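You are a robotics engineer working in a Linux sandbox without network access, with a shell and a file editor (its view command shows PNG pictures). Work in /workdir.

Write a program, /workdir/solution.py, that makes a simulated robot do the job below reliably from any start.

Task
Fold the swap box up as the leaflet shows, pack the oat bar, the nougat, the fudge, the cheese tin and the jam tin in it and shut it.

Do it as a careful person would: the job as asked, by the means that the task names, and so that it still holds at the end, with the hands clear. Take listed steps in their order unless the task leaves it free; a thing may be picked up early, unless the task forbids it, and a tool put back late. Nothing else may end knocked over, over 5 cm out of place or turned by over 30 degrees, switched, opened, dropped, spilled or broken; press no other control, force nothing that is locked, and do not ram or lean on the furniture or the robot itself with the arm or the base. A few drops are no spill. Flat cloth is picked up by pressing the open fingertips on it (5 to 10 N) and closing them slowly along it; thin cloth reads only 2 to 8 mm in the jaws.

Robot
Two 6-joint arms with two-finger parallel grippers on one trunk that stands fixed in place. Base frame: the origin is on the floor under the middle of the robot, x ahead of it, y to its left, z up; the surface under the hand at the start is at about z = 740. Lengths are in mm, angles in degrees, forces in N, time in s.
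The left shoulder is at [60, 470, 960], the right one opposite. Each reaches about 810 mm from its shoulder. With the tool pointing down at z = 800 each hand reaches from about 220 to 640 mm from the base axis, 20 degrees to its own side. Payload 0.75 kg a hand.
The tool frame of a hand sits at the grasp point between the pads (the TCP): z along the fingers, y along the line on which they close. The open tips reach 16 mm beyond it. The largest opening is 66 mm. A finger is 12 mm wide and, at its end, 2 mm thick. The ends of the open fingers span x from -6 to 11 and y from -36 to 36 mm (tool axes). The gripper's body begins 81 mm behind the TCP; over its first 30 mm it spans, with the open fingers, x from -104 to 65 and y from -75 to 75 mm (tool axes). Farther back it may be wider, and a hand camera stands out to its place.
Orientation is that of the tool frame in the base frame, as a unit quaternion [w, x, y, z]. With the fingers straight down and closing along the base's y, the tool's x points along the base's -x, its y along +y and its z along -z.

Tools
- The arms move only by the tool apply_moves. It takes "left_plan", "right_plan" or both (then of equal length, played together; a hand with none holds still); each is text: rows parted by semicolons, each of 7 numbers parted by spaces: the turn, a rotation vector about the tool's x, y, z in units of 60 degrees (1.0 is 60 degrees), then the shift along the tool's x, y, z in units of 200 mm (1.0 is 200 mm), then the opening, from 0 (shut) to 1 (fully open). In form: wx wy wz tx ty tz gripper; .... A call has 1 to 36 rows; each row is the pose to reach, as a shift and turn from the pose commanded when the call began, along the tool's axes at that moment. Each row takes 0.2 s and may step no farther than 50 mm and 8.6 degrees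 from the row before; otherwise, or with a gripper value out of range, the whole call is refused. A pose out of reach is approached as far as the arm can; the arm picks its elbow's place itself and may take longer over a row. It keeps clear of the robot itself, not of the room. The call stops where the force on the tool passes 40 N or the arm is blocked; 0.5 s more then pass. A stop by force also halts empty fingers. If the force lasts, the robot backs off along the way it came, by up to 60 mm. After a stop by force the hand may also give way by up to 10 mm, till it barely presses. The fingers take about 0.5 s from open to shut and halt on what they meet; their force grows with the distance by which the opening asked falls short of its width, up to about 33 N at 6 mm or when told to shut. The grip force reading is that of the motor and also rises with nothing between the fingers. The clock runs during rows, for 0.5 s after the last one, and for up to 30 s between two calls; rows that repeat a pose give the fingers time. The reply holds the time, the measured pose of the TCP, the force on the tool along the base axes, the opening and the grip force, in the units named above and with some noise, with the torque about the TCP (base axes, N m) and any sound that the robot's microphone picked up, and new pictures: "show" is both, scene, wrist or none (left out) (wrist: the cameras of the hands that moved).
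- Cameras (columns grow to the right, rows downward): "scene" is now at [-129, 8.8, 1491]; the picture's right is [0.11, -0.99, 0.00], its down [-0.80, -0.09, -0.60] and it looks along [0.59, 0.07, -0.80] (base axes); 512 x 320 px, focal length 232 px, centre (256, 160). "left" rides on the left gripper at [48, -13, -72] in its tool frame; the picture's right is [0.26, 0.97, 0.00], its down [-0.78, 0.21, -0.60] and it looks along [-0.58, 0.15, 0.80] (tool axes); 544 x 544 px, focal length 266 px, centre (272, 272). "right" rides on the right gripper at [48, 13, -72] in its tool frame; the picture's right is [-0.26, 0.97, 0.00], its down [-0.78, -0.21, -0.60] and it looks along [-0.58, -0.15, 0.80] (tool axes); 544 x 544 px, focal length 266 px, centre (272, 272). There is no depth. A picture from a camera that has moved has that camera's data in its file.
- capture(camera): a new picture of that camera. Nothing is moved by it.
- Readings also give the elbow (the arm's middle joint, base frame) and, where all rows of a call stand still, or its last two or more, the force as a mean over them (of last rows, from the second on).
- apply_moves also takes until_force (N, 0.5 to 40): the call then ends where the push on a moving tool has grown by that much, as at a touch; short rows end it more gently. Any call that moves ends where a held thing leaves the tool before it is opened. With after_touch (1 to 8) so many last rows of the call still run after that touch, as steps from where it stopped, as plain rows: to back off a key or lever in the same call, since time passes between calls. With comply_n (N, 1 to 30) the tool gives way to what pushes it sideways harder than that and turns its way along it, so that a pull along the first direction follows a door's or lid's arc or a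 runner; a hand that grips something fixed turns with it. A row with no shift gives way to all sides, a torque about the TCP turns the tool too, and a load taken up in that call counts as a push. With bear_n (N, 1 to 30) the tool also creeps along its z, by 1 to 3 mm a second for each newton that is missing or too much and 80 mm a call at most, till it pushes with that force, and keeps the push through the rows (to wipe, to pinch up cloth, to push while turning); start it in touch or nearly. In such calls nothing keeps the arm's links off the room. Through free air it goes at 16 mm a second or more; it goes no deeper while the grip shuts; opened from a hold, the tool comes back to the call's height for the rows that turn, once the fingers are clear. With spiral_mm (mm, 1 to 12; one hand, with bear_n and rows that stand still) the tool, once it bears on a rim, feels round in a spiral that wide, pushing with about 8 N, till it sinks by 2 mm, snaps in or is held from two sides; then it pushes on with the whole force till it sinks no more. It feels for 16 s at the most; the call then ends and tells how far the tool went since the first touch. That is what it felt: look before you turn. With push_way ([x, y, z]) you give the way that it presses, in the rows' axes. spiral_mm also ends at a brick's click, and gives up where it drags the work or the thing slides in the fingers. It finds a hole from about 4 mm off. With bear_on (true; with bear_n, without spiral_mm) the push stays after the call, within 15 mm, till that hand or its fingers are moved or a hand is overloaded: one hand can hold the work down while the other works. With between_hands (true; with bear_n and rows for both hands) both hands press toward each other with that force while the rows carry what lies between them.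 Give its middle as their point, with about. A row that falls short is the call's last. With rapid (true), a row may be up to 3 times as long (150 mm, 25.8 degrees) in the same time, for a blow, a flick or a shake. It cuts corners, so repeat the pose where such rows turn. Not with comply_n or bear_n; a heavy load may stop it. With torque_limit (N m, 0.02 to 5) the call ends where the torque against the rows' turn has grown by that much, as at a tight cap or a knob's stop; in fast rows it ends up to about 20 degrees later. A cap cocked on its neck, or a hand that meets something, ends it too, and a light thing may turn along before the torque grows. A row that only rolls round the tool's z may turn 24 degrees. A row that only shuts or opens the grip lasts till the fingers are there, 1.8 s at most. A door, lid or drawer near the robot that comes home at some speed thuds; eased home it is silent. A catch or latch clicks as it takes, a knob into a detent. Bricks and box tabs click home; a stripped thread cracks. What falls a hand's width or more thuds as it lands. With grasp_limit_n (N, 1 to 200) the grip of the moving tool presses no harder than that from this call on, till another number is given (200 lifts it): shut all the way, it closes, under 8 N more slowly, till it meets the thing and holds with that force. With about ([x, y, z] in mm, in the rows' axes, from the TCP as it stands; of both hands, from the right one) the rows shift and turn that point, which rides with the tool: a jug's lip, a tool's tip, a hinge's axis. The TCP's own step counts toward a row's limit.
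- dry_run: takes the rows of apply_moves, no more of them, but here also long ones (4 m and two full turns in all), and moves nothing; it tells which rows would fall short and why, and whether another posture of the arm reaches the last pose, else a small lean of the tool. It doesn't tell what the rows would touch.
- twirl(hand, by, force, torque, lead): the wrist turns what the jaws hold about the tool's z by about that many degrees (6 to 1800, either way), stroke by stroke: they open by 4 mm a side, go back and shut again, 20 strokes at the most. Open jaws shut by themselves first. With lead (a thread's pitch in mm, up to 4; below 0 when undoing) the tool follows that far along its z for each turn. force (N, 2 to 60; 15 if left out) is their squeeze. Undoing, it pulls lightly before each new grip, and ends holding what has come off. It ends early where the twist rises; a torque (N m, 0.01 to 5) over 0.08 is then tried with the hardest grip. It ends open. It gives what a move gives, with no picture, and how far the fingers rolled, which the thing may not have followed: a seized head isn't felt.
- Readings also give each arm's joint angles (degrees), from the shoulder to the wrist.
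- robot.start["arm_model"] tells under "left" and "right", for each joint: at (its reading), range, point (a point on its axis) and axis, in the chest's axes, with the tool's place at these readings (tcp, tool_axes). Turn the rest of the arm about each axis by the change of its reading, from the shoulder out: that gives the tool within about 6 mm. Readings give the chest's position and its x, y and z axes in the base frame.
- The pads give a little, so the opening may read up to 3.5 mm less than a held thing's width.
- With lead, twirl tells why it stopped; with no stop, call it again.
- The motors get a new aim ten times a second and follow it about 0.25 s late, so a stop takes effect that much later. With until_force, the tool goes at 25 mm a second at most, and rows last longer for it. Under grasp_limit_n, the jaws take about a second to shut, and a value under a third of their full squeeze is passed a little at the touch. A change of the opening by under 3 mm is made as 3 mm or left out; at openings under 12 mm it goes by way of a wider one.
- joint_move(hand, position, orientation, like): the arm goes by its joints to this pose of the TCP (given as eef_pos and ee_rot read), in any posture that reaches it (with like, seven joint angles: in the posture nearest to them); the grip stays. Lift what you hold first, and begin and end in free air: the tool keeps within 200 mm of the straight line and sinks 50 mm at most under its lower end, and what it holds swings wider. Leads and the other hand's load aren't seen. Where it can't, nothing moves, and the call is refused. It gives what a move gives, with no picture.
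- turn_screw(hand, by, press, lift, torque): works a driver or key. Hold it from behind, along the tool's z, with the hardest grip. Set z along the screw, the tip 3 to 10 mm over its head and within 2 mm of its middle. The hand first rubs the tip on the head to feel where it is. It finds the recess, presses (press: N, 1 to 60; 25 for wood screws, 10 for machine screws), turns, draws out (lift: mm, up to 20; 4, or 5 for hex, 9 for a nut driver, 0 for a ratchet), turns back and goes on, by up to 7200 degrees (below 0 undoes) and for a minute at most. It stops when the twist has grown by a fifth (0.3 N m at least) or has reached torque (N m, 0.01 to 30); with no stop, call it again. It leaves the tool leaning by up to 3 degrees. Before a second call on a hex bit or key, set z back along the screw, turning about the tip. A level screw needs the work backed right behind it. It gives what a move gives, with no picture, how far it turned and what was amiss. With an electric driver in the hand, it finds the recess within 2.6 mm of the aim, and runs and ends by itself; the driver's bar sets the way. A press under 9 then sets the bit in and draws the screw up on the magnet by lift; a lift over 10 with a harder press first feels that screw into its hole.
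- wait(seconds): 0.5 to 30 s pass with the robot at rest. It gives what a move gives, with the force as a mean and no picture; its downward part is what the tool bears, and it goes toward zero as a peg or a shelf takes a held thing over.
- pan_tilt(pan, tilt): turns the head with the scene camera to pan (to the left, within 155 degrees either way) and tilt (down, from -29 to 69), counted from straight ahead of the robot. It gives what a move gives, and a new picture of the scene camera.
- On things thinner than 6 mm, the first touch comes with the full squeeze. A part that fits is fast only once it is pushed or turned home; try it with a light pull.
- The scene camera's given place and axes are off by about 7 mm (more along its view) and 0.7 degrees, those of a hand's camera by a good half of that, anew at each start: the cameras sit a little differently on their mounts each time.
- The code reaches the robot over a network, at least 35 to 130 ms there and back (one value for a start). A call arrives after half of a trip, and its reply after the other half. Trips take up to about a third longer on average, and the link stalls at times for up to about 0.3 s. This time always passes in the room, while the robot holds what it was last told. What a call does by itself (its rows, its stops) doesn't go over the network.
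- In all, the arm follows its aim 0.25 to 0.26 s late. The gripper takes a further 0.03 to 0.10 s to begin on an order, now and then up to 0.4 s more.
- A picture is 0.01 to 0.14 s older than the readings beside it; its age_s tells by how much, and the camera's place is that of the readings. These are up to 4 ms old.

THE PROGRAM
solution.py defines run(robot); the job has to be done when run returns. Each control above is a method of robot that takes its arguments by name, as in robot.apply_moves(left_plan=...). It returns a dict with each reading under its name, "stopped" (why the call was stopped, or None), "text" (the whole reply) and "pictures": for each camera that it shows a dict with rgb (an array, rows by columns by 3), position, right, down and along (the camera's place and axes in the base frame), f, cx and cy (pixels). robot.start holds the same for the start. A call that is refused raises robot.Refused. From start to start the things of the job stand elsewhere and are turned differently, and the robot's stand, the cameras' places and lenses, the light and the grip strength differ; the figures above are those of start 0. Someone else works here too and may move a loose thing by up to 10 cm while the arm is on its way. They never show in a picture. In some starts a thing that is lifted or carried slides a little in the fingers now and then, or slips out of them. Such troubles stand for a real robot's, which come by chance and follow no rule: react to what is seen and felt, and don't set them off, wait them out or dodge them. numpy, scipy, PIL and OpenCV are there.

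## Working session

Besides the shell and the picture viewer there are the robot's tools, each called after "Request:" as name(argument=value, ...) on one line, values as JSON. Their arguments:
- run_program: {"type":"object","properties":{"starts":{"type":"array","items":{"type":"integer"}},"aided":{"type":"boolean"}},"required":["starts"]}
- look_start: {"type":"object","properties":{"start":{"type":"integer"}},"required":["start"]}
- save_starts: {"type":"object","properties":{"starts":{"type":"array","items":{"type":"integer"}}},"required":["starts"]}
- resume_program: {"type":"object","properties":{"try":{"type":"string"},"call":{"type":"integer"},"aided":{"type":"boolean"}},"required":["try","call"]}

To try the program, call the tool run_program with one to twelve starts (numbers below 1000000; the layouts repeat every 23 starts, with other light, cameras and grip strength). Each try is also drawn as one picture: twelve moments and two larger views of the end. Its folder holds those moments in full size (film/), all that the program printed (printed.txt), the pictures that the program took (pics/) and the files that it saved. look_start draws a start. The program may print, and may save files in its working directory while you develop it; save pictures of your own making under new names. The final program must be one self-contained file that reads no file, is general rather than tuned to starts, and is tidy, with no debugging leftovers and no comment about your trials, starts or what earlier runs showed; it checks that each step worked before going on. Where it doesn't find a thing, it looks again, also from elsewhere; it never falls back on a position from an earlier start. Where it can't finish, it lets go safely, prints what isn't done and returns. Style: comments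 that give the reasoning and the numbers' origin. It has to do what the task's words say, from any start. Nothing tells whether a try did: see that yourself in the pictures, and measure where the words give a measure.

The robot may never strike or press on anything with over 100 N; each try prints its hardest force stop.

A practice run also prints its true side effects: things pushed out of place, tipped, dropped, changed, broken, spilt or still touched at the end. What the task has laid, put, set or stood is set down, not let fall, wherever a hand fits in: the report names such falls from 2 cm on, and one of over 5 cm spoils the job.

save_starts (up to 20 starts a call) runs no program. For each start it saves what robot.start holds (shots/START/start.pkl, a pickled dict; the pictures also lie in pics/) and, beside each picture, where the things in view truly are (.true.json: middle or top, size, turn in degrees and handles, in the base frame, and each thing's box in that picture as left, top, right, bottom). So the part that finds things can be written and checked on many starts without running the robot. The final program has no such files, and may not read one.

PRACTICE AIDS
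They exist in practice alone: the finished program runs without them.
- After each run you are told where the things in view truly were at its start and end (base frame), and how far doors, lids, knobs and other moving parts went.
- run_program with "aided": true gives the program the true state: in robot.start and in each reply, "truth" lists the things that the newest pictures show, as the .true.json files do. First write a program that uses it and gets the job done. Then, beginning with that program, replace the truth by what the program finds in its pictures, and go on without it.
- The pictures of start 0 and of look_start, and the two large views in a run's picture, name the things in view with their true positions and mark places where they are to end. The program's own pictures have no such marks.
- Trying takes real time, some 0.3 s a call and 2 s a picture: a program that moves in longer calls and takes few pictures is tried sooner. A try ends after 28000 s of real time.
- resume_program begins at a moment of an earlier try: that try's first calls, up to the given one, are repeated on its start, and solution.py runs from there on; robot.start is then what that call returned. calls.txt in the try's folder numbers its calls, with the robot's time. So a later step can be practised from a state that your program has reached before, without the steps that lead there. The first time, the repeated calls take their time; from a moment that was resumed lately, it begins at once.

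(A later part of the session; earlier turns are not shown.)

```bash
cd /workdir; cat src/p1.py
```

```text
"""Fold the swap box as the leaflet shows, pack the five things in it and shut it.

The program has three parts:
  * Arm moves a soft arm accurately, by allowing for its friction and its give.
  * View, fit and measure lay a jointed model of the box over the pictures. The
    flat blank also serves as the target on which arms and cameras are calibrated.
  * Job does the leaflet's steps. Each is a loop: look, act, look whether it worked.

Lengths are in mm, angles in degrees and forces in N.
"""
import re
from collections import namedtuple
from contextlib import suppress
from functools import partial
from itertools import product

import cv2
import numpy as np
from scipy.spatial.transform import Rotation

X, Y, Z = np.eye(3)
TABLE = 740.0


class Trouble(Exception):
    """A move or a look has failed: the hands have to back off and look again."""


# ------------------------------------------------------------------- geometry

def sin(angle):
    return np.sin(np.radians(angle))


def cos(angle):
    return np.cos(np.radians(angle))


def bearing(x, y):
    return np.degrees(np.arctan2(y, x))


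def norm(v):
    return np.linalg.norm(v, axis=-1)


def unit(v):
    return np.asarray(v, float) / norm(v)


def level(v):
    """The horizontal part of a vector."""
    return v * (X + Y)


def turned(vector):
    """The matrix of a rotation vector."""
    return cv2.Rodrigues(np.radians(np.array(vector, float)))[0]


def turn_of(matrix):
    """The rotation vector of a matrix."""
    return Rotation.from_matrix(matrix).as_rotvec(degrees=True)


def frame(fingers, jaws):
    """Tool axes from the way the fingers point and the line on which they close."""
    z = unit(fingers)
    y = unit(jaws - z * (jaws @ z))
    return np.c_[np.cross(y, z), y, z]


def leaning(tilt, heading, roll=0):
    """Tool axes with the fingertips leading by tilt toward heading.

    At roll 0 the jaws are level and the hand's bulky side (-x) is on top.
    """
    ahead = turned(Z * heading)[:, 0]
    axes = frame(ahead * sin(tilt) - Z * cos(tilt), np.cross(Z, ahead))
    return axes @ turned(Z * roll)


# The TCP's place, the tool's axes and the opening. None leaves a part as it is.
Pose = namedtuple("Pose", "p R w", defaults=(None, None, None))
STAY = Pose()
OPEN = 66.0
TIP = 16.0      # from the TCP to the fingertips


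def tip_at(point, axes, opening=0, finger=0):
    """The pose with one fingertip (1 or -1, by the tool's y) or their middle at point."""
    return Pose(point - axes @ [0, finger * opening / 2, TIP], axes, opening)


def moved(pose, shift):
    return pose._replace(p=pose.p + shift)


def between(a, b, step, turn):
    """Even steps from pose a to pose b. An order to shut is given at once."""
    swing = turn_of(a.R.T @ b.R)
    count = max(1, int(np.ceil(max(norm(b.p - a.p) / step, norm(swing) / turn))))
    return [Pose(a.p + (b.p - a.p) * k, a.R @ turned(swing * k),
                 a.w + (b.w - a.w) * k if b.w > 0 else 0)
            for k in np.arange(1, count + 1) / count]


# ------------------------------------------------------------------- the arms

# From robot.start["arm_model"]. The joints are counted as waist, shoulder, elbow,
# forearm roll, wrist pitch and tool roll.
SIDE = {"left": 1, "right": -1}
SHOULDER = {hand: np.array([60.0, 470.0 * side, 960.0]) for hand, side in SIDE.items()}
UPPER_ARM, FOREARM, HAND = 305.94, 300.0, 200.0
CRANK = 11.31       # the elbow sits this far off the upper arm's zero line
LOWEST = np.array([-175, -104, 2, -175, -105, -175])
HIGHEST = np.array([175, 70, 178, 175, 126, 175])
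# N m per radian, measured as the give of the tool under a known push.
STIFFNESS = np.array([60.0, 400, 400, 90, 150, 60])
# The front top edge (x, z) of the robot's own deck, as dry_run reports it.
DECK = (175.0, 833.0)


def chain(hand, q):
    """The joints' points and axes, the TCP and the tool's axes at joint angles q."""
    waist = turned(Z * q[0])
    upper = waist @ [sin(q[1] + CRANK), 0, cos(q[1] + CRANK)]
    elbow = SHOULDER[hand] + upper * UPPER_ARM
    fore = waist @ turned(Y * (q[1] + q[2] - 90))
    wrist = elbow + fore[:, 0] * FOREARM
    rolled = fore @ turned(X * q[3])
    end = rolled @ turned(Y * q[4]) @ turned(X * q[5])
    R = np.c_[-end[:, 2], end[:, 1], end[:, 0]]
    points = np.array([SHOULDER[hand]] * 2 + [elbow] + [wrist] * 3)
    axes = np.array([Z, waist[:, 1], waist[:, 1], fore[:, 0], rolled[:, 1], R[:, 2]])
    return points, axes, wrist + R[:, 2] * HAND, R


def forward(hand, q):
    return chain(hand, q)[2:]


def jacobian(hand, q):
    """The TCP's shift (m) and turn (radians) for a radian of each joint."""
    points, axes, p, _ = chain(hand, q)
    return np.c_[np.cross(axes, p - points) / 1000, axes].T


def inverse(hand, p, R, near=None):
    """Joint angles with the elbow up and the wrist nearest to near, or None."""
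    w = p - R[:, 2] * HAND - SHOULDER[hand]
    out, span = np.hypot(*w[:2]), norm(w)
    if not 60 < span < UPPER_ARM + FOREARM - 0.5:
        return None
    corner = (UPPER_ARM ** 2 + span ** 2 - FOREARM ** 2) / (2 * UPPER_ARM * span)
    upper = bearing(out, w[2]) + np.degrees(np.arccos(corner))
    fore = bearing(out - UPPER_ARM * cos(upper), w[2] - UPPER_ARM * sin(upper))
    waist, shoulder = bearing(*w[:2]), 90 - upper - CRANK
    end = (turned(Z * waist) @ turned(-Y * fore)).T @ np.c_[R[:, 2], R[:, 1], -R[:, 0]]
    wrist = Rotation.from_matrix(end).as_euler("XYX", degrees=True)
    if near is not None:
        both = np.array([wrist, wrist * [1, -1, 1] + [180, 0, 180]])
        both += 360 * np.round((near[3:] - both) / 360) * [1, 0, 1]
        wrist = both[np.abs(both - near[3:]).sum(1).argmin()]
    return np.r_[waist, shoulder, 90 - shoulder - fore, wrist]


def stretched(hand, pose):
    """The pose, leant about its fingertips if that keeps the wrist within 585 mm."""
    out = level(pose.p - pose.R[:, 2] * HAND - SHOULDER[hand])
    lean = turned(np.cross(unit(out), Z) * np.degrees(max(0, norm(out) - 585) / (HAND + TIP)))
    return tip_at(pose.p + pose.R[:, 2] * TIP, lean @ pose.R, pose.w)


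def spheres(hand, pose):
    """Middles and radii of spheres that cover fingers (the first ten), hand and forearm."""
    camera = -13 * SIDE[hand]
    rows = [(0, side * (pose.w / 2 + r * 0.45), z, r) for side in (-1, 1)
            for z, r in ((11, 5), (-3, 9), (-22, 15), (-45, 20), (-68, 18))]
    rows += [(0, y, -93, 16) for y in range(-60, 61, 20)]               # finger rail
    rows += [(0, 0, z, 36) for z in (-125, -150, -185, -215)]           # motors
    rows += [(-83, 0, -122, 29), (-52, 0, -135, 22)]                    # bulky side
    rows += [(52, camera, -80, 15), (30, camera, -85, 10)]              # camera
    rows = np.array(rows, float)
    middles, radii = pose.p + rows[:, :3] @ pose.R.T, rows[:, 3]
    q = inverse(hand, pose.p, pose.R)
    if q is None:
        return middles, radii
    elbow, wrist = chain(hand, q)[0][2:4]
    return np.r_[middles, np.linspace(wrist, elbow, 7)[1:]], np.r_[radii, [28] * 6]


def trailing(q, way, press):
    """How far each joint comes to rest beyond its command, by friction and sag.

    way is 1 for a joint that last turned up and -1 for one that turned down. The
    figures are measured in free air. Those of shoulder and elbow grow with the
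    weight that they carry, and a downward press of 22 N takes that weight off.
    """
    upper, fore = sin(q[1] + CRANK), sin(q[1] + q[2])
    up = np.array([-0.13, 0.2 + 0.1 * upper, -0.04, -0.23, -0.24, -0.23])
    down = np.array([0.12, 0.07 + 1.38 * upper + 1.13 * fore, 0.07 + 0.9 * fore,
                     0.23, 0.27, 0.25])
    down[1:3] = up[1:3] + (down - up)[1:3] * np.clip(1 - press / 22, 0, 1)
    return (up + down) / 2 + (up - down) / 2 * way


class Link:
    """The calls to the robot, its newest readings and the clicks that it has heard."""

    def __init__(self, robot):
        self.robot = robot
        self.last = robot.start
        self.clicks = 0

    def call(self, name, **arguments):
        try:
            self.last = getattr(self.robot, name)(**arguments)
        except self.robot.Refused as refusal:
            raise Trouble(f"{name} was refused: {refusal}") from None
        self.clicks += self.last["text"].count("click")
        return self.last

    def picture(self, camera):
        return self.robot.capture(camera=camera)["pictures"][camera]


class Arm:
    """One arm, moved in calibrated coordinates.

    want is where the tool should be and load the force that it should exert there.
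    command is what the robot has been told in order to bring that about.
    """

    def __init__(self, link, hand, lens):
        self.link, self.hand, self.lens = link, hand, lens
        self.other = None
        self.way = np.zeros(6)
        self.carrying = False
        self.reset()

    def reset(self):
        """After a stop the robot takes the measured pose for the commanded one."""
        self.want, self.command = self.pose, self.reading
        self.load = np.zeros(3)

    @property
    def reading(self):
        last = self.link.last
        axes = Rotation.from_quat(np.roll(last[f"{self.hand}_ee_rot"], -1)).as_matrix()
        return Pose(np.array(last[f"{self.hand}_eef_pos"], float), axes,
                    min(OPEN, last[f"{self.hand}_grip_width"]))

    @property
    def q(self):
        """The joint angles, worked out from the pose, which is read more finely."""
        side = -SIDE[self.hand]
        read = np.delete(self.link.last[f"{self.hand}_joint angles"], 2)
        q = inverse(self.hand, *self.reading[:2], read * [side, 1, 1, side, 1, side])
        return read * [side, 1, 1, side, 1, side] if q is None else q

    @property
    def pose(self):
        p, R = forward(self.hand, self.q + self.lens.errors[:6])
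        return Pose(p + self.lens.errors[6:9], R, self.reading.w)

    @property
    def pressing(self):
        return self.load[2] < -1

    def tip(self, finger=0):
        p, R, w = self.pose
        return p + R @ [0, finger * w / 2, TIP]

    def joints(self, pose, near=None):
        """The joint readings that put the tool at pose, or None."""
        offsets, shift = self.lens.errors[:6], self.lens.errors[6:9]
        q = inverse(self.hand, pose.p - shift, pose.R,
                    None if near is None else near + offsets)
        return None if q is None else q - offsets

    def gap(self, path):
        """The least room between this arm on a path and the other one."""
        theirs, sizes = spheres(self.other.hand, self.other.pose)
        return min((norm(mine[:, None] - theirs) - radii[:, None] - sizes).min()
                   for mine, radii in (spheres(self.hand, pose) for pose in path))

    def room(self, path):
        """The least margin on a path, in degrees or mm. Below 0 it can't be followed.

        A joint needs 8 degrees to its stops for the offsets that go adds. The robot
        keeps about 14 mm between the hand and its deck, and judges by its readings.
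        """
        q, least = None, np.inf
        for pose in path:
            q = self.joints(pose, q)
            if q is None:
                return -np.inf
            middles, radii = spheres(self.hand, Pose(*forward(self.hand, q), pose.w))
            deck = norm(np.maximum(middles[:, [0, 2]] - DECK, 0)) - radii
            least = min(least, *(q - LOWEST - 8), *(HIGHEST - q - 8), deck.min() - 14)
        return least

    def go(self, *poses, step=30, turn=7, load=None, **options):
        """Move through poses, at step mm and turn degrees a row, exerting load."""
        path = [self.want]
        for pose in poses or [STAY]:
            parts = (old if new is None else new for old, new in zip(path[-1], pose))
            path += between(path[-1], Pose(*parts), step, turn)
        load = self.load if load is None else load + np.zeros(3)
        # A sudden change of load would swing the arm into the 40 N stop.
        ramp = 3 if np.abs(load - self.load).max() > 3 else 1
        path = path[1:] + [path[-1]] * (ramp + 1 - len(path))
        if self.gap(path) < min(0, self.gap([self.want]) - 2):
            raise Trouble("the hands would meet")

        q, way = self.joints(self.want, self.q), self.way
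        rows, creep = [self.command], 0
        for i, pose in enumerate(path):
            before, q = q, self.joints(pose, q)
            if q is None or before is None:
                raise Trouble("a pose is out of reach")
            # A joint's friction has changed sides after 0.15 degrees of travel.
            way = np.clip(way + (q - before) / 0.15, -1, 1)
            force = self.load + (load - self.load) * min(1, (i + 1) / ramp)
            p, R = self._aim(q, way, force)
            if "bear_n" in options:     # the robot then sees to the height itself
                creep = p[2] - self._aim(q, way, np.r_[force[:2], self.load[2]])[0][2]
            rows += between(rows[-1], Pose(p - Z * creep, R, pose.w), 48, 8.4)
        self.want, self.load, self.way = path[-1], load, way
        self._send(rows[1:], options)
        if "bear_n" in options:
            self.command = moved(self.command, Z * creep)
            self.take_height()

    def _aim(self, q, way, force):
        """The command under which the arm rests at q and exerts force."""
        give = np.degrees(jacobian(self.hand, q)[:3].T @ force / STIFFNESS)
        return forward(self.hand, q - trailing(q, way, -force[2]) + give)

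    def _send(self, rows, options):
        stops = 0
        while rows:
            p, R, _ = self.command
            part = rows[:36]
            table = [np.r_[turn_of(R.T @ row.R) / 60, R.T @ (row.p - p) / 200,
                           np.clip(row.w / OPEN, 0, 1)] for row in part]
            options[f"{self.hand}_plan"] = ";".join(
                " ".join(f"{value:.5f}" for value in row) for row in table)
            if "bear_n" in options:
                options["push_way"] = list(R.T @ -Z)
            reply = self.link.call("apply_moves", **options)
            stops += bool(reply["stopped"])
            count = self._rows_done(reply, stops) or len(part)
            self.command, rows = part[count - 1], rows[count:]
            if reply["stopped"]:
                # Take up the path again, and the other hand's press, which a stop ends.
                self.command = self.reading._replace(w=self.command.w)
                rows = between(self.command, part[count - 1], 20, 5) + rows
                press = -self.other.load[2]
                self.other.reset()
                if press > 1:
                    self.other.bear(press, settle=3, bear_on=True)

    def _rows_done(self, reply, stops):
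        """The row at which a call has ended early for a harmless reason, if it has."""
        text, stopped = reply["text"], reply["stopped"]
        if stopped:
            # Card that springs out of the jaws is reported like a dropped thing, and
            # a hand that holds the box down can wedge itself as the box shifts.
            row = re.search(r"stopped in row (\d+)", text)
            sprung = "held thing left" in text and not self.carrying
            self.carrying &= "held thing left" not in text
            wedged = f"({self.other.hand} hand)" in stopped and self.other.pressing
            if row and (sprung or wedged) and stops < 3:
                return int(row[1])
            self.other.reset()
        elif "out of reach" in text:
            short = re.search(r"row (\d+):.*?short by ([\d.]+) mm and ([\d.]+) deg", text)
            if short and float(short[2]) < 4 and float(short[3]) < 7:
                return int(short[1])
        else:
            return None
        self.reset()
        raise Trouble(stopped or "a pose is out of reach")

    def take_height(self):
        """Go on from the height at which the tool has come to rest."""
        shift = Z * (self.pose.p[2] - self.want.p[2])
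        self.want, self.command = moved(self.want, shift), moved(self.command, shift)

    def by(self, shift, **options):
        self.go(Pose(self.want.p + shift), **options)

    def grip(self, opening, force=200):
        """Set the opening, and wait until the fingers are there or have met something."""
        self.go(Pose(w=opening), STAY, STAY, grasp_limit_n=force)
        for _ in range(5):
            width = self.pose.w
            if abs(width - opening) < 3:
                return
            self.go(STAY, STAY)
            if abs(self.pose.w - width) < 0.5:
                return

    def bear(self, press, *poses, side=0, settle=6, **options):
        """Press down with a known force, and push sideways with side."""
        self.go(*poses, *[STAY] * settle, load=side - Z * press, bear_n=press, **options)

    def land(self, press=4):
        """Creep down until the tool rests on something."""
        for settle in (9, 4, 4, 4, 4):
            height = self.pose.p[2]
            self.bear(press, settle=settle)
            if abs(self.pose.p[2] - height) < 0.3:
                return

    def drive(self, *poses, within=4, most=25, **options):
        """Go, then lean on what resists, with up to most N, until the tool is there."""
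        self.go(*poses, **options)
        for _ in range(3):
            short = self.want.p - self.pose.p
            if norm(short) < within:
                return
            J = jacobian(self.hand, self.q)[:3]
            force = self.load + 0.7 * np.linalg.solve(J / STIFFNESS @ J.T, short / 1000)
            self.go(load=force * min(1, most / norm(force)))

    def jump(self, pose):
        """Go through free air by the joints, so that the wrist can't wind up."""
        start, end = self.joints(self.want, self.q), self.joints(pose)
        if start is None or end is None:
            raise Trouble("a pose is out of reach")
        count = int(np.abs(end - start).max() / 15) + 1
        floor, path = min(pose.p[2], self.want.p[2]), []
        for q in np.linspace(start, end, count + 1)[1:]:
            p, R = forward(self.hand, q + self.lens.errors[:6])
            p = p + self.lens.errors[6:9]
            path.append(Pose(np.r_[p[:2], max(p[2], floor)], R, pose.w))
        self.go(*path, step=45, turn=8, load=0)
        # Nothing is touched here, so what is missing is an error in command. Up to
        # 2 degrees of it are the wrist's own friction.
        slip = self.pose.R @ self.want.R.T
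        slip = slip if norm(turn_of(slip)) > 2 else np.eye(3)
        p, R, w = self.command
        self.command = Pose(p + self.pose.p - self.want.p, slip @ R, w)
```

```bash
cd /workdir; cat src/p3.py
```

```text
# --------------------------------------------------------------------- the job

# Where a hand holds the box down with its shut fingertips, and how it leans there.
# Each spot is over 12 mm from any crease, whose groove would grip the tips, and each
# lean keeps that hand out of the way of the one that works.
Spot = namedtuple("Spot", "hand u v lean")
DRAG = Spot("left", 0, 60, (25, -60, 0))
SWING = Spot("left", 50, 175, (0, -40, 0))
PIVOT = Spot("right", 0, -58, (32, 75, 0))
HOLD_SIDE = {LEFT: Spot("right", 8, -58, (42, 93, -70)),
             RIGHT: Spot("right", -8, -58, (40, 90, 70))}
HOLD_EAR = {(LEFT, BACK): HOLD_SIDE[LEFT],
            (LEFT, FRONT): Spot("right", 58, -128, (37, 88, 167)),
            (RIGHT, BACK): Spot("right", 0, -58, (40, 90, -70)),
            (RIGHT, FRONT): Spot("right", -63, -128, (30, 96, 114))}
HOLD_FRONT = Spot("left", 5, 15, (30, -92, -50))
HOLD_LID = Spot("right", 0, 45, (32, 75, 0))

# Where the box is put for each kind of work, so that both hands reach it and stay off
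# the robot's deck. The open blank is 551 mm long, and there are about 600 mm between
# the things on the right and the camera rig's parts on the left.
AT_SIDE = {LEFT: (412, 108), RIGHT: (356, 108)}
AT_EARS = {LEFT: (412, 108), RIGHT: (328, 110)}
AT_FRONT, AT_LOCK = (334, 110), (335, 88)
AT_LID = {LEFT: (430, 38), RIGHT: (400, 38)}
AT_PACK = (336, 50)
YAW = 2.0

# Where a hand's camera looks at the box from: its aim (u, v), height and lean.
Stand = namedtuple("Stand", "hand u v height lean")
ABOVE = {su: Stand("left", 35 * su, 0, 340, (12, 0, 0)) for su in (LEFT, 0, RIGHT)}
FROM_FRONT = Stand("right", 0, -130, 260, (25, 90, 0))
OVER_LID = Stand("left", 0, 190, 420, (15, -20, 0))

# Hand poses (x, y, height, tilt, heading, roll) for the calibration. Each has the
# blank in view wherever it lies, and together they turn every joint widely.
CALIBRATION = {
    "left": [(430, 70, 210, 35, -130, 140), (280, 40, 140, 25, 60, 80),
             (320, 250, 160, 35, 150, -170), (340, 220, 160, 40, -70, -80),
             (490, -20, 140, 40, -50, 90), (390, 190, 150, 35, 80, -110),
             (300, 140, 160, 35, 170, -20), (310, 30, 170, 35, -30, -150)],
    "right": [(390, -110, 170, 30, -60, 100), (280, 120, 140, 40, 10, 140),
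              (520, -90, 220, 25, 60, -80), (310, 160, 160, 40, 90, -60),
              (420, -110, 210, 40, 0, -110), (300, -100, 140, 35, 170, 110),
              (370, -110, 130, 35, 90, 130), (380, -100, 120, 35, 180, -80)]}
PARKED = {"left": (370, 330, 1040), "right": (370, -220, 900)}


class Hands:
    """Looking at the box, getting about it, holding it and shifting it."""

    def __init__(self, robot):
        self.link = Link(robot)
        self.scene = Lens("scene")
        self.arms = {hand: Arm(self.link, hand, Lens(hand)) for hand in SIDE}
        self.left, self.right = self.arms.values()
        self.left.other, self.right.other = self.right, self.left
        self.box = None
        self.expected = {}      # hinges worked on since the last look, and their due angles

    # Looking

    def view(self, arm=None):
        if arm is None:
            return View(self.scene, self.link.picture("scene"))
        return View(arm.lens, self.link.picture(arm.hand), arm.q, arm.pressing)

    def calibrate(self):
        """Find the blank, and from many views of it the errors of arms and cameras."""
        head = self.link.robot.start["pictures"]["scene"]["position"]
        to_table = np.array([410, 20, TABLE]) - head
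        self.link.call("pan_tilt", pan=bearing(*to_table[:2]),
                       tilt=min(69, bearing(norm(to_table[:2]), -to_table[2])))
        self.park(self.right)
        self.park(self.left)
        lenses = [self.scene, self.left.lens, self.right.lens]
        views = [self.view()]
        for arm in self.arms.values():
            for x, y, height, *lean in CALIBRATION[arm.hand]:
                arm.jump(Pose(np.array([x, y, TABLE + height]), leaning(*lean), OPEN))
                arm.go(STAY)
                views.append(self.view(arm))
            self.park(arm)
        # Anywhere in front of the robot will do as a start: the search is wide.
        flat = np.r_[390, 65, 8, np.zeros(len(INDEX))]
        spread = np.r_[30, 30, 10, np.zeros(len(INDEX))]
        before, after = (fit([view], find(view, flat, span=184), spread)
                         for view in (views[0], self.view()))
        state = fit(views, after, spread, (40, 40, 25, 16, 8, 5, 3, 3), lenses=lenses)
        # If someone has moved the blank meanwhile, the views don't belong together.
        if norm(before - after) < 5 and agreement(views) > 0.8:
            self.box = Box(state)
        else:
            for lens in lenses:
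                lens.forget()
        for arm in self.arms.values():
            arm.want = arm.pose._replace(w=arm.want.w)

    def aim_camera(self, arm, target, height, lean):
        """Put a hand's camera over target, where its open fingers don't hide that."""
        axes = leaning(*lean)
        ray = axes @ unit([-0.2, 0, 1])
        camera = axes @ [48, -13 * SIDE[arm.hand], -72]
        self.reach(arm, Pose(target + ray * height / ray[2] - camera, axes, OPEN))
        arm.go(STAY)

    def look(self, stand=None):
        """Measure the box's place and the hinges that have been worked on."""
        if stand:
            self.aim_camera(self.arms[stand.hand], self.box.point(stand.u, stand.v), *stand[3:])
        views = [self.view()]
        views += [self.view(arm) for arm in self.arms.values()
                  if stand and arm.hand == stand.hand or norm(arm.pose.p - self.box.origin) < 250]
        box = measure(views, self.box, self.expected)
        share = agreement(views)
        if share < 0.85:        # it may have been moved a long way
            found = Box(find(views[0], self.box.bent(**self.expected).state))
            other = measure(views, self.box.placed(found.origin, found.yaw), self.expected)
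            if agreement(views) > share:
                box, share = other, agreement(views)
        if share < 0.6:
            raise Trouble("the box can't be made out")
        self.box, self.expected = box, {}

    def recover(self):
        """After trouble: get clear, and look until the box is found again."""
        self.back_off()
        if self.box is None:
            return
        for stand in (ABOVE[0], FROM_FRONT, OVER_LID):
            try:
                return self.look(stand)
            except Trouble:
                for arm in self.arms.values():
                    self.park(arm)
                self.expected = {hinge: self.box[hinge] for hinge in INDEX} | self.expected
        raise Trouble("the box can't be found")

    # Getting about

    def travel_height(self, arm):
        """75 mm over the box. The right hand keeps away from a lid that lies back."""
        if self.box is None:
            return TABLE + 125
        top = 0
        for box in (self.box, self.box.bent(**self.expected)):
            if arm is self.left or box["back_wall"] > 35:
                corners = [slab @ axes.T + origin
                           for axes, origin, slab in zip(*panel_frames(box.state), SLABS)]
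                top = max(top, np.concatenate(corners)[:, 2].max())
        return max(TABLE + 125, top + 75)

    def rise(self, arm):
        if arm.pressing:        # let the arm unbend first, or it would drag the box
            arm.go(Pose(arm.pose.p), STAY, STAY, STAY, load=0)
            arm.by(Z * 22, step=8)
            arm.take_height()
        climb = self.travel_height(arm) - arm.want.p[2]
        if climb > 5:
            arm.by(Z * climb, load=0)

    def reach(self, arm, pose):
        """Go up, across and down to pose. An idle hand that is in the way is parked."""
        self.rise(arm)
        over = moved(pose, Z * max(0, self.travel_height(arm) - pose.p[2]))
        if not arm.other.pressing and arm.gap([over, pose]) < 100:
            self.park(arm.other)
        arm.jump(over)
        if over.p[2] > pose.p[2]:
            arm.go(pose)

    def park(self, arm):
        self.rise(arm)
        arm.jump(Pose(np.array(PARKED[arm.hand], float), leaning(0, 0), arm.want.w))

    def back_off(self):
        """Set down what is carried, let go and rise, the upper hand first."""
        for arm in sorted(self.arms.values(), key=lambda arm: -arm.pose.p[2]):
            for move in (self.set_down, self.withdraw, self.rise, self.rise):
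                with suppress(Trouble):     # one way out may be barred, and the next open
                    move(arm)

    @staticmethod
    def set_down(arm):
        carrying, arm.carrying = arm.carrying, False
        if carrying:
            arm.land(3)

    def withdraw(self, arm):
        """Open the jaws if they may hold something, and draw them back off it."""
        if arm.pose.w > 0.8 and arm.tip()[2] < self.travel_height(arm) - 25:
            arm.go(Pose(arm.pose.p, w=min(OPEN, arm.pose.w + 20)), STAY, load=0)
            arm.by(-25 * arm.want.R[:, 2], step=8)

    # Holding and shifting the box

    def is_on(self, spot):
        arm = self.arms[spot.hand]
        return (norm(arm.tip() - self.box.point(spot.u, spot.v, CARD)) < 12
                and norm(turn_of(arm.pose.R.T @ leaning(*spot.lean))) < 9)

    def touch(self, spot):
        """Set a hand's shut fingertips on a spot."""
        arm = self.arms[spot.hand]
        if not self.is_on(spot):
            self.reach(arm, tip_at(self.box.point(spot.u, spot.v, 14), leaning(*spot.lean)))
            arm.land(8)
        return arm

    def lies_at(self, place, within, skew=7):
        return norm(self.box.origin[:2] - place) < within and abs(self.box.yaw - YAW) < skew

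    def brace(self, spot, stand, place=None):
        """Have the box at place, held down on spot, and seen since it was last touched."""
        holder = self.arms[spot.hand]
        for _ in range(4):
            if holder.pressing and self.is_on(spot) and (not place or self.lies_at(place, 16)):
                return
            if place:
                self.bring(place)
            self.rise(holder.other)
            # The folds push the box with up to 13 N, and pads grip card with about 0.8.
            self.touch(spot).bear(18, bear_on=True)
            self.look(stand)
        raise Trouble("the box can't be held")

    def bring(self, place):
        """Turn and slide the open blank to place."""
        for _ in range(4):
            if abs(self.box.yaw - YAW) > 5:
                self.swing()
            elif not self.lies_at(place, 9):
                self.drag(place)
        if not self.lies_at(place, 16):
            raise Trouble("the blank won't go to its place")

    def swing(self):
        """Turn the blank by its lid, about the right hand's fingertips."""
        self.rise(self.left)
        self.touch(PIVOT).bear(6, bear_on=True)
        arm = self.touch(SWING)
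        for _ in range(4):
            angle = YAW - self.box.yaw
            if abs(angle) < 3:
                break
            angle += 2 * np.sign(angle)     # what the arm's give takes up
            pivot = self.right.tip()
            lever = level(arm.tip() - pivot)
            arm.go(*[Pose(arm.want.p + turned(Z * a) @ lever - lever)
                     for a in np.linspace(0, angle, int(abs(angle) / 1.5) + 2)[1:]],
                   load=unit(np.cross(Z, lever)) * 4 * np.sign(angle) - Z * 15)
            origin = pivot + turned(Z * angle) @ (self.box.origin - pivot)
            self.box = self.box.placed(origin, self.box.yaw + angle)
            self.look()
        self.rise(arm)

    def drag(self, place):
        """Slide the blank under the left fingertips, which grip it better than the table."""
        self.rise(self.right)
        arm = self.touch(DRAG)
        for _ in range(2):
            shift = np.r_[place, TABLE] - self.box.origin
            if norm(shift) < 7:
                break
            arm.by(shift, load=unit(shift) * 4 - Z * 11, step=8)
            arm.go(load=-Z * 8)
            self.box = self.box.placed(place, self.box.yaw)
            self.look()
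        self.rise(arm)

    def astride(self, z, tilt=0, v=-88, opening=0, u=0):
        """The right hand from above, with a finger on either side of the front wall."""
        axes = frame(self.box.way(0, sin(tilt), -cos(tilt)), self.box.way(0, 1))
        return tip_at(self.box.point(u, v, z), axes, opening)

    def pinch_wall(self, u=0):
        """Take the finished front wall, which is the box's one stiff handle."""
        self.rise(self.left)
        self.reach(self.right, self.astride(20, opening=28, u=u))
        self.right.grip(0)
        if not 5 < self.right.pose.w < 14:      # it reads about 9 mm
            raise Trouble("the front wall isn't in the jaws")

    def release_wall(self):
        self.right.go(load=0)
        self.right.grip(26)
        self.rise(self.right)

    def carry(self, place):
        """Slide the box by its front wall."""
        for _ in range(3):
            if self.lies_at(place, 12, skew=5):
                return
            self.pinch_wall()
            self.box = self.box.placed(place, YAW)
            self.right.go(self.astride(21), step=10, turn=2)
            self.release_wall()
            self.look(OVER_LID)
        if not self.lies_at(place, 20):
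            raise Trouble("the box won't go to its place")


class Section:
    """The upright plane across a hinge, in which one finger of an open hand works.

    d leads out from the hinge along the flat panel, z up, and t along the hinge, away
    from the arm. The hand leans that way by lean, which lengthens its reach.
    """

    def __init__(self, box, arm, hinge, outward, finger, lean=0):
        self.arm, self.finger, self.lean = arm, finger, lean
        self.origin, self.out = box.point(*hinge), box.way(*outward)
        along = np.cross(self.out, Z)
        self.along = along * np.sign(along @ (self.origin - SHOULDER[arm.hand]))
        self.axes = frame(self.along * sin(lean) - Z * cos(lean), self.out * finger)

    def pose(self, d, z, tilt=8, opening=OPEN, t=0):
        point = self.origin + self.out * d + Z * z + self.along * t
        return tip_at(point, turned(np.cross(Z, self.out) * tilt) @ self.axes, opening, self.finger)

    def tip(self):
        """The fingertip's d, z and t."""
        return np.array([self.out, Z, self.along]) @ (self.arm.tip(self.finger) - self.origin)
```

```bash
cd /workdir; sed -n 1,420p src/p4.py
```

```text
# A crease resists with about 0.31 N m. It springs all the way back from the first 16
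# degrees, and keeps 0.59 of what it is bent beyond them. So a panel that is to stand
# square by itself has to be bent to about 165 degrees.
CREASE_TORQUE = 310.0   # N mm


class Job(Hands):
    """The leaflet's steps. Each method named in steps makes one try and looks at the result."""

    def __init__(self, robot):
        super().__init__(robot)
        self.finished = set()   # hinges felt to have gone all the way, and packed things
        self.sightings = {}

    def steps(self):
        """What is to be done, in order: its name, its test, and one try at it."""
        def over(hinge, angle, felt=False):
            return lambda: self.box[hinge] > angle and (not felt or hinge in self.finished)

        yield "finding the blank", lambda: self.box is not None, self.calibrate
        for su in (RIGHT, LEFT):
            name = f"{NAME_U[su]}_side"
            # From a side that leans out farther, the ears would bar the inner wall.
            yield name, over(name, 79), partial(self.side, su)
        for su, sv in product((LEFT, RIGHT), (BACK, FRONT)):
            name = f"{NAME_U[su]}_{NAME_V[sv]}_ear"
            yield name, over(name, 85, felt=True), partial(self.ear, su, sv)
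        yield "front wall", over("front_wall", 27), self.front_wall
        yield "inner wall", self.is_locked, self.inner_wall
        yield "back wall", over("back_wall", 18), self.back_wall
        for su in (RIGHT, LEFT):
            name = f"{NAME_U[su]}_wing"
            # A wing that stands out farther would come down on top of the side.
            yield name, over(name, 84, felt=True), partial(self.wing, su)
        yield "flap", over("flap", 35), self.flap
        for thing in THINGS:
            yield (f"packing the {thing.name}", partial(self.finished.__contains__, thing.name),
                   partial(self.pack, thing))
        yield "shutting the lid", self.is_shut, self.shut

    def achieve(self, done, attempt, tries=8):
        troubled = False
        for tried in range(tries + 1):
            try:
                if troubled:
                    self.recover()
                    troubled = False
                if done():
                    return True
                if tried < tries:
                    attempt()
            except Trouble as trouble:
                print(f"Backing off: {trouble}")
                troubled = True
        return False

    def leave(self):
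        """Let go, and take both hands well away from the box."""
        self.back_off()
        for arm in (self.right, self.left):
            try:
                self.park(arm)
            except Trouble as trouble:
                print(f"The {arm.hand} hand stays where it is: {trouble}")

    # The sides

    def side(self, su):
        name, arm = NAME_U[su], self.left
        self.brace(HOLD_SIDE[su], ABOVE[su], AT_SIDE[su])
        angle = self.box[f"{name}_side"]
        # The right side is the far one: there the hand leans out, and sags more.
        far = su == RIGHT
        if angle < 4:
            self.expected = {f"{name}_side": 8}
            section = Section(self.box, arm, (su * HALF_U, -15), (su, 0), -su, lean=20 * far)
            self.prise(section, WALL, push=13, lift=4 if far else 2)
        else:
            # Folded so far over, the side bends its ears back against the base.
            self.expected = {f"{name}_side": 89, f"{name}_front_ear": -39, f"{name}_back_ear": -39}
            section = Section(self.box, arm, (su * HALF_U, 35), (su, 0), -su, lean=12 * far)
            self.fold_over(section, angle)
        self.look(ABOVE[su])

    def prise(self, section, length, push, lift=0):
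        """Lift a flat panel by friction on its cut edge, so that it stays up by 8 degrees.

        No finger gets under card that lies flat, but one pushed against the edge
        carries it up along its arc, while the other hand takes that push.
        """
        arm, holder, out = section.arm, section.arm.other, section.out
        self.reach(arm, section.pose(length + 6, 12))
        arm.land(3)
        holder.bear(18, side=out * 3, settle=3, bear_on=True)
        arm.bear(5, section.pose(length - 1, section.tip()[1]), side=-out * 8, step=1.5, settle=4)
        # The tip has to leave the table slowly, or it jumps off the 3 mm edge.
        d, z, t = section.tip()
        arm.go(*[section.pose(d, z + up, t=t) for up in (0, 0, 0, .3, .6, .9, 1.2, 1.5, 2, 2.5, 3)],
               load=-out * 8)
        if push > 9:
            holder.bear(18, side=out * (push - 5), settle=3, bear_on=True)
        arm.go(STAY, STAY, STAY, STAY, load=-out * push)
        d, _, t = section.tip()
        hinge, held = d - length, holder.tip()
        for first, last in ((5, 18), (20, 27), (28, 34)):
            # The upward force that, together with the push, makes the crease's torque.
            up = (CREASE_TORQUE / length - push * sin(0.9 * last)) / cos(0.9 * last)
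            angles = np.linspace(first, last, int((last - first) * length / 90) + 2)
            arm.go(*[section.pose(hinge + length * cos(a), z + length * sin(a), t=t)
                     for a in angles], load=-out * push + Z * (up + lift))
            slid = (holder.tip() - held) @ out
            if norm(section.tip()[:2] - [hinge + slid, z]) < length - 9:
                break       # the tip is off the edge
        holder.bear(17, side=out * 3, settle=1, bear_on=True)
        arm.go(section.pose(length + 8, section.tip()[1] + 4), load=0, step=4)
        arm.go(section.pose(length + 8, 50))
        arm.take_height()
        holder.bear(17, Pose(holder.pose.p), settle=2, bear_on=True)

    def fold_over(self, section, start):
        """Get a finger under a lifted side, and fold that right over onto the base."""
        arm, holder, out = section.arm, section.arm.other, section.out
        low = CARD / 2 + 5 * sin(section.lean)      # a leaning tip touches with its corner

        def behind(angle, radius, opening=30):
            return section.pose(radius * cos(angle) + CARD / 2 * sin(angle),
                                low + radius * sin(angle) - CARD / 2 * cos(angle), 0, opening)

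        self.reach(arm, section.pose(WALL + 6, 12, 11))
        arm.land(3)
        table = section.tip()[1]
        holder.bear(18, side=out * 3, settle=2, bear_on=True)
        # At first the edge rides on the finger's face, with the tip this far below it.
        under = min(12, WALL * sin(start))
        arm.go(section.pose(WALL * cos(start), table + WALL * sin(start) - under + 1, 11),
               STAY, STAY, load=-out * 7, step=2 if start < 25 else 5)
        arm.go(*[section.pose(WALL * cos(a),
                              table + WALL * sin(a) - np.interp(a, (30, 65), (under, 14)),
                              np.interp(a, (40, 75), (11, 0)))
                 for a in np.arange(min(start, 60) + 3, 66, 4)], load=-out * 7 + Z * 2)
        # The jaws close meanwhile, to keep the idle finger off the other hand.
        arm.go(behind(75, 35, OPEN), behind(90, 35, 55), behind(110, 37, 40), step=8, load=-out * 5)
        arm.go(*[behind(a, 40) for a in (120, 130, 140, 150)], step=8, load=-out * 4 - Z * 10)
        for press, angle in ((16, 152), (21, 160), (25, 163)):
            arm.bear(press, Pose(np.r_[behind(angle, 42).p[:2], arm.want.p[2]]), step=3)
            d, z, _ = section.tip()
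            if not 0 < bearing(d, z - low) < 158:
                break
        arm.bear(10, settle=4)
        arm.go(*[behind(a, 38) for a in np.linspace(163, 70, 6)], section.pose(30, 65, 0, 30),
               step=15, load=0)
        arm.take_height()
        holder.bear(17, Pose(holder.pose.p), settle=2, bear_on=True)

    # The ears and the wings. They hang on panels that give way to a push, so they are
    # first twisted in the jaws, and then squeezed flat against those panels.

    def ear(self, su, sv):
        side, name = f"{NAME_U[su]}_side", f"{NAME_U[su]}_{NAME_V[sv]}_ear"
        self.brace(HOLD_EAR[su, sv], ABOVE[su], AT_EARS[su])
        box = self.box
        if box[name] < 55:
            self.expected = {side: 87, name: 76}
            self.twist_ear(su, sv, box[name], box[side])
        else:
            self.expected = {side: 87, name: 93}
            self.squeeze(name, box.point(su * HALF_U, sv * EAR_V, 48), Z, box.way(0, sv),
                         box.way(-su, 0), radius=34, start=72)
        self.look(ABOVE[su])

    def twist_ear(self, su, sv, start, side):
        arm, box = self.left, self.box

        def pinch(angle, opening=0, up=0, side=88, lean=10):
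            # The hand leans along the ear, which keeps its wrist still, over the hinge.
            hinge = box.way(su * cos(side), 0, sin(side))
            ear, jaws = (turned(hinge * su * sv * a) @ box.way(0, sv)
                         for a in (angle, max(angle, -20) + 90))    # the tool can't roll farther
            axes = turned(jaws * su * sv * -lean) @ frame(-hinge, -sv * jaws)
            point = box.point(su * HALF_U, sv * EAR_V) + hinge * (25 + up) + ear * 35
            return stretched(arm.hand, tip_at(point, axes, opening))

        self.reach(arm, pinch(start, 36, 35, side))
        arm.go(pinch(start, 36, 0, side), step=12)
        self.pinch_card(arm)
        angles = np.linspace(start, 162, int((162 - start) / 6.5))[1:]
        # The ear clears the flat wall below it by 1.5 mm: it is carried high and nose up.
        arm.go(*[pinch(a, up=3, lean=13) for a in angles if a < 45], turn=8.2, load=Z * 3)
        if arm.pose.w > 7:
            raise Trouble("the ear has caught and is prising the jaws open")
        arm.go(*[pinch(a) for a in angles if a >= 45], turn=8.2, load=0)
        arm.go(*[pinch(a) for a in np.linspace(162, 92, 10)[1:]], pinch(90, 24), STAY,
               pinch(90, 24, 35), pinch(90, 24, 70), turn=8.2)

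    @staticmethod
    def pinch_card(arm):
        arm.grip(0)
        if not 0.8 < arm.pose.w < 6:        # one layer reads about 2 mm
            raise Trouble("no card is in the jaws")

    def best_roll(self, arm, path):
        """The jaws work either way round: choose the way with the most room."""
        def margin(roll):
            rolled = [Pose(p, R @ roll, w) for p, R, w in path]
            body = min((middles[10:, 2] - radii[10:]).min()
                       for middles, radii in (spheres(arm.hand, pose) for pose in rolled))
            return min(arm.room(rolled), arm.gap(rolled), body - TABLE - 50)

        return max((np.eye(3), turned(Z * 180)), key=margin)

    def squeeze(self, name, end, toward, flat, inward, radius, start, lean=0, offset=0, aside=0):
        """Catch a half folded tab and its panel between the fingers, and shut them.

        end is the end of the hinge and toward leads along that to the hand. The tab
        points along flat at 0 degrees and along inward at 90. Fingertips are given in
        these two directions, the one behind the panel first. The hand leans inward by
        lean, works offset farther in, and comes and goes by way of aside.
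        """
        arm, roll = self.left, np.eye(3)

        def fingers(back, front, up=-28, opening=None, leant=1, out=0, shift=offset):
            back, front = (end + toward * up + flat * (a + out) + inward * (b + shift)
                           for a, b in (back, front))
            axes = frame(inward * sin(lean * leant) - toward * cos(lean * leant), front - back)
            opening = min(OPEN, norm(front - back)) if opening is None else opening
            return stretched(arm.hand, tip_at((back + front) / 2, axes @ roll, opening))

        def on_tab(angle):
            return radius * cos(angle) + CARD * sin(angle), radius * sin(angle) - CARD * cos(angle)

        edge, panel = on_tab(start)[0], (-radius, -CARD)
        first, last = ((-10, -32), (edge + 20, radius - 7)), (panel, (-radius, 15))
        roll = self.best_roll(arm, [fingers(*first, out=aside), fingers(*last)])
        self.reach(arm, fingers(*first, 45, OPEN, out=aside, shift=0))
        arm.go(fingers(*first, opening=OPEN, out=aside, shift=0),
               fingers(*first, opening=OPEN, shift=0), step=15)
        arm.go(fingers((-14, -5), (edge + 18, radius - 3)), step=6, turn=5)
        arm.drive(fingers((-20, -5), on_tab(92)), fingers(panel, on_tab(125), leant=0.5),
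                  step=6, turn=5, within=5, most=8)
        arm.go(fingers(panel, on_tab(145), opening=0, leant=0), fingers(*last, opening=0, leant=0),
               STAY, STAY, STAY, load=0, grasp_limit_n=200)
        if 2.5 < arm.pose.w < 9:            # two layers read 3 to 6 mm
            self.finished.add(name)
        # The front finger stays well behind the tab's edge, which it would drag along.
        wide = partial(fingers, (0, radius + 2 - OPEN), (0, radius + 2), leant=0, shift=0)
        arm.go(fingers(*last, opening=30, leant=0), wide(), wide(out=aside), wide(55, out=aside),
               step=15)

    def wing(self, su):
        name, arm = f"{NAME_U[su]}_wing", self.left
        self.carry(AT_LID[su])
        self.brace(HOLD_LID, OVER_LID)
        box = self.box
        hinge, along, inward = box.lid_frame(box["back_wall"], box["lid"])
        flat, roll = box.way(su, 0), np.eye(3)
        hinge = hinge + flat * WING_U

        def pinch(angle, opening=0, up=146):
            point = hinge + along * up + (flat * cos(angle) + inward * sin(angle)) * 26
            axes = frame(-along, flat * sin(angle) - inward * cos(angle))
            return tip_at(point, axes @ roll, opening)

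        start = box[name]
        self.expected = {"back_wall": box["back_wall"], name: 60 if start < 40 else 92}
        if start < 40:
            roll = self.best_roll(arm, [pinch(a) for a in np.linspace(start, 125, 5)])
            self.reach(arm, pinch(start, OPEN, 205))
            arm.go(pinch(start, OPEN), step=15)
            self.pinch_card(arm)
            arm.go(*[pinch(a) for a in np.linspace(start, 125, 18)[1:]], turn=8.2)
            arm.go(*[pinch(a) for a in np.linspace(125, 70, 8)[1:]], pinch(70, 30), STAY,
                   pinch(70, 30, 195), turn=8.2)
        else:       # the flap is in the way from above, so the hand comes in from the side
            self.squeeze(name, hinge + along * 170, along, flat, inward, radius=25, start=60,
                         lean=3, offset=10, aside=24)
            # A wing this far open turns the box before the jaws have caught it. They may
            # then shut too near the crease, so only the next squeeze counts.
            if start < 70:
                self.finished.discard(name)
        self.look(OVER_LID)

    # The front wall

    def before_front(self, d, z, opening, tilt, finger=-1):
        """The right hand with a fingertip d before the front hinge. Finger -1 is the outer one."""
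        axes = self.astride(0, tilt).R
        return tip_at(self.box.point(0, -HALF_V - d, z), axes, opening, finger)

    def front_wall(self):
        """Bend the front wall up, with the wall top and the inner wall still in line with it."""
        arm, length = self.right, 101.5
        self.brace(HOLD_FRONT, FROM_FRONT, AT_FRONT)
        if self.box["front_wall"] < 4:
            self.expected = {"front_wall": 9}
            self.prise(Section(self.box, arm, (0, -HALF_V), (0, -1), -1), length, push=8)
        else:
            self.expected = {"front_wall": 33}
            fork = partial(self.before_front, opening=50, tilt=38)
            self.reach(arm, fork(length + 7, 14))
            arm.land(3)
            table = self.box.local(arm.tip(-1))[2]
            arm.go(fork(length + 7, table + 1), fork(96, table + 1), fork(90, table + 6),
                   load=self.box.way(0, 2), step=5)
            # The finger slides in toward the hinge as it rises, to bend that crease alone.
            arm.go(*[fork(r * cos(a), r * sin(a)) for a, r in
                     ((15, 86), (30, 78), (45, 62), (60, 46), (72, 42), (82, 42))], step=8)
            arm.go(fork(35, 30), fork(95, 30), fork(130, 60), load=0, step=15)
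            arm.take_height()
        self.look(FROM_FRONT)

    def is_locked(self):
        return self.link.clicks >= 2 and self.box["front_wall"] > 80

    def inner_wall(self):
        """Roll the inner wall over the ears, until both its tabs click into the base."""
        arm = self.right
        self.brace(HOLD_FRONT, FROM_FRONT, AT_LOCK)
        wall, top, inner = (self.box[hinge] for hinge in ("front_wall", "wall_top", "inner_wall"))
        self.expected = {"front_wall": 89, "wall_top": 82, "inner_wall": 97}
        if wall > 75 and top + inner > 140:
            self.reach(arm, self.astride(12, 0, -83, 36))
        else:
            self.roll_inner_wall(wall, top, wall + top + inner)
        arm.go(self.astride(12, 0, -81, 29), self.astride(5, 0, -81, 29), step=6, load=0)
        arm.land()
        arm.bear(3)
        # Squeezing the foot of the walls and rocking the hand works the tabs to their slots.
        z = self.box.local(arm.tip())[2] + 1
        arm.go(self.astride(z, -6, -84), STAY, STAY, STAY, load=0, grasp_limit_n=200)
        for tilt in (6, -10, 6, -10, 10, -12):
            if self.link.clicks < 2:
                arm.go(self.astride(z, tilt, -87), turn=4)
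        arm.go(self.astride(z, 0, -87))
        arm.go(Pose(w=30), STAY, STAY, self.astride(66, 0, -87, 30))
        if self.link.clicks >= 2:
            # The inner wall is now out of sight, and holds ears and sides square.
            square = {hinge: 90 for hinge in INDEX if hinge.endswith(("side", "front_ear"))}
            self.box = self.box.bent(**self.expected, **square)
            self.expected = {"front_wall": 89}
        self.look(FROM_FRONT)

    def roll_inner_wall(self, wall, top, slope):
        """The inner finger leads the inner wall round, and the outer one backs the front wall.

        slope is the inner wall's angle to the table. The ears stop the wall top at 97
        degrees and the sides stop the front wall at 90, so each crease bends in turn.
        """
        arm = self.right

        def on_inner(wall, top, slope, radius=32, off=2.5):
            bends = np.array([wall, wall + top, slope, slope - 90])
            lengths = np.array([WALL, WALL_TOP, radius, off])
            return np.array([lengths @ cos(bends), CARD / 2 + lengths @ sin(bends)])

        def leading(wall, top, slope):
            return self.before_front(*on_inner(wall, top, slope), 20 + wall / 3, 35, finger=1)

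        def backing(wall, off=2.5):
            return self.before_front(33 * cos(wall) + off * sin(wall),
                                     CARD / 2 + 33 * sin(wall) - off * cos(wall), OPEN, 45)

        # The outer fingertip's place, the wall top's angle, the slope and the inner radius.
        stages = [((14, 44), 45, 148, 32), ((7, 36), 75, 179, 32),
                  ((5, 26), 97, 215, 33), ((5, 18), 97, 245, 36)]
        if slope - wall < 30:
            outside = on_inner(wall, top, slope, off=10) + [30, 0]
            self.reach(arm, self.before_front(*outside, 20, 35, finger=1))
            arm.go(leading(wall, top, slope), leading(max(wall, 55), max(top, 8), max(slope, 71)),
                   leading(75, max(top, 8), max(slope, 91)),
                   leading(90, max(top, 14), max(slope, 116)), step=8, load=self.box.way(0, 3))
        else:       # creases that have been bent before can't raise the front wall
            behind = backing(wall, off=8)
            self.reach(arm, moved(behind, -65 * behind.R[:, 2]))
            arm.go(behind, *[backing(a) for a in np.linspace(wall, 88, 4)], step=8,
                   load=self.box.way(0, 3))
            stages = stages[1:]
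        for outer, top, slope, radius in stages:
            span = on_inner(90, top, slope, radius) - outer
            arm.drive(self.before_front(*outer, norm(span), bearing(-span[0], span[1])),
                      step=5, load=self.box.way(0, sin(slope), cos(slope)) * 6, most=14)

    # The back wall and the flap

    def from_behind(self, point, slope, opening=OPEN, finger=1):
        """The left hand, pointing down a panel of that slope. Finger 1 is the one below it."""
        axes = frame(-self.box.way(0, cos(slope), sin(slope)),
                     self.box.way(0, sin(slope), -cos(slope)))
        return tip_at(point, axes, opening, finger)

    def back_wall(self):
        """Tip the box forward to lift the lid, fork that, and raise the back wall with it.

        The long lid bends the back wall's crease before its own. That one is left
        unbent until the end: once it is soft, the lid would fold too early.
        """
        left, right = self.left, self.right
        self.carry(AT_LID[RIGHT])
        self.park(left)
        self.pinch_wall(40)
        box, grip = self.box, self.astride(20, u=40)
        self.expected = {"back_wall": 28}

        def tipped(angle):
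            turn, edge = turned(box.way(angle, 0)), box.point(0, -HALF_V - CARD / 2)
            return Pose(edge + turn @ (grip.p - edge), turn @ grip.R, 0)

        def lifting(slope):
            hinge, along, inward = box.lid_frame(min(slope, 90), max(slope - 90, 0))
            point = hinge + along * 183 - inward * 2 + box.way(-40, 0)
            return self.from_behind(point, min(slope + 8, 85))

        right.go(*[tipped(a) for a in (5, 10, 15, 20)])
        # The flap's end is now 115 mm up, and 3.5 mm more for each degree of the back wall.
        fork = self.from_behind(box.point(-40, 300, 98 + 3.5 * box["back_wall"]), 35)
        left.jump(moved(fork, Z * 150 - fork.R[:, 2] * 60))
        left.go(moved(fork, -fork.R[:, 2] * 60), fork)
        right.go(*[tipped(a) for a in (15, 10, 5, 0, -3)], load=-Z * 8)
        left.go(*[lifting(slope) for slope in range(30, 101, 5)])
```

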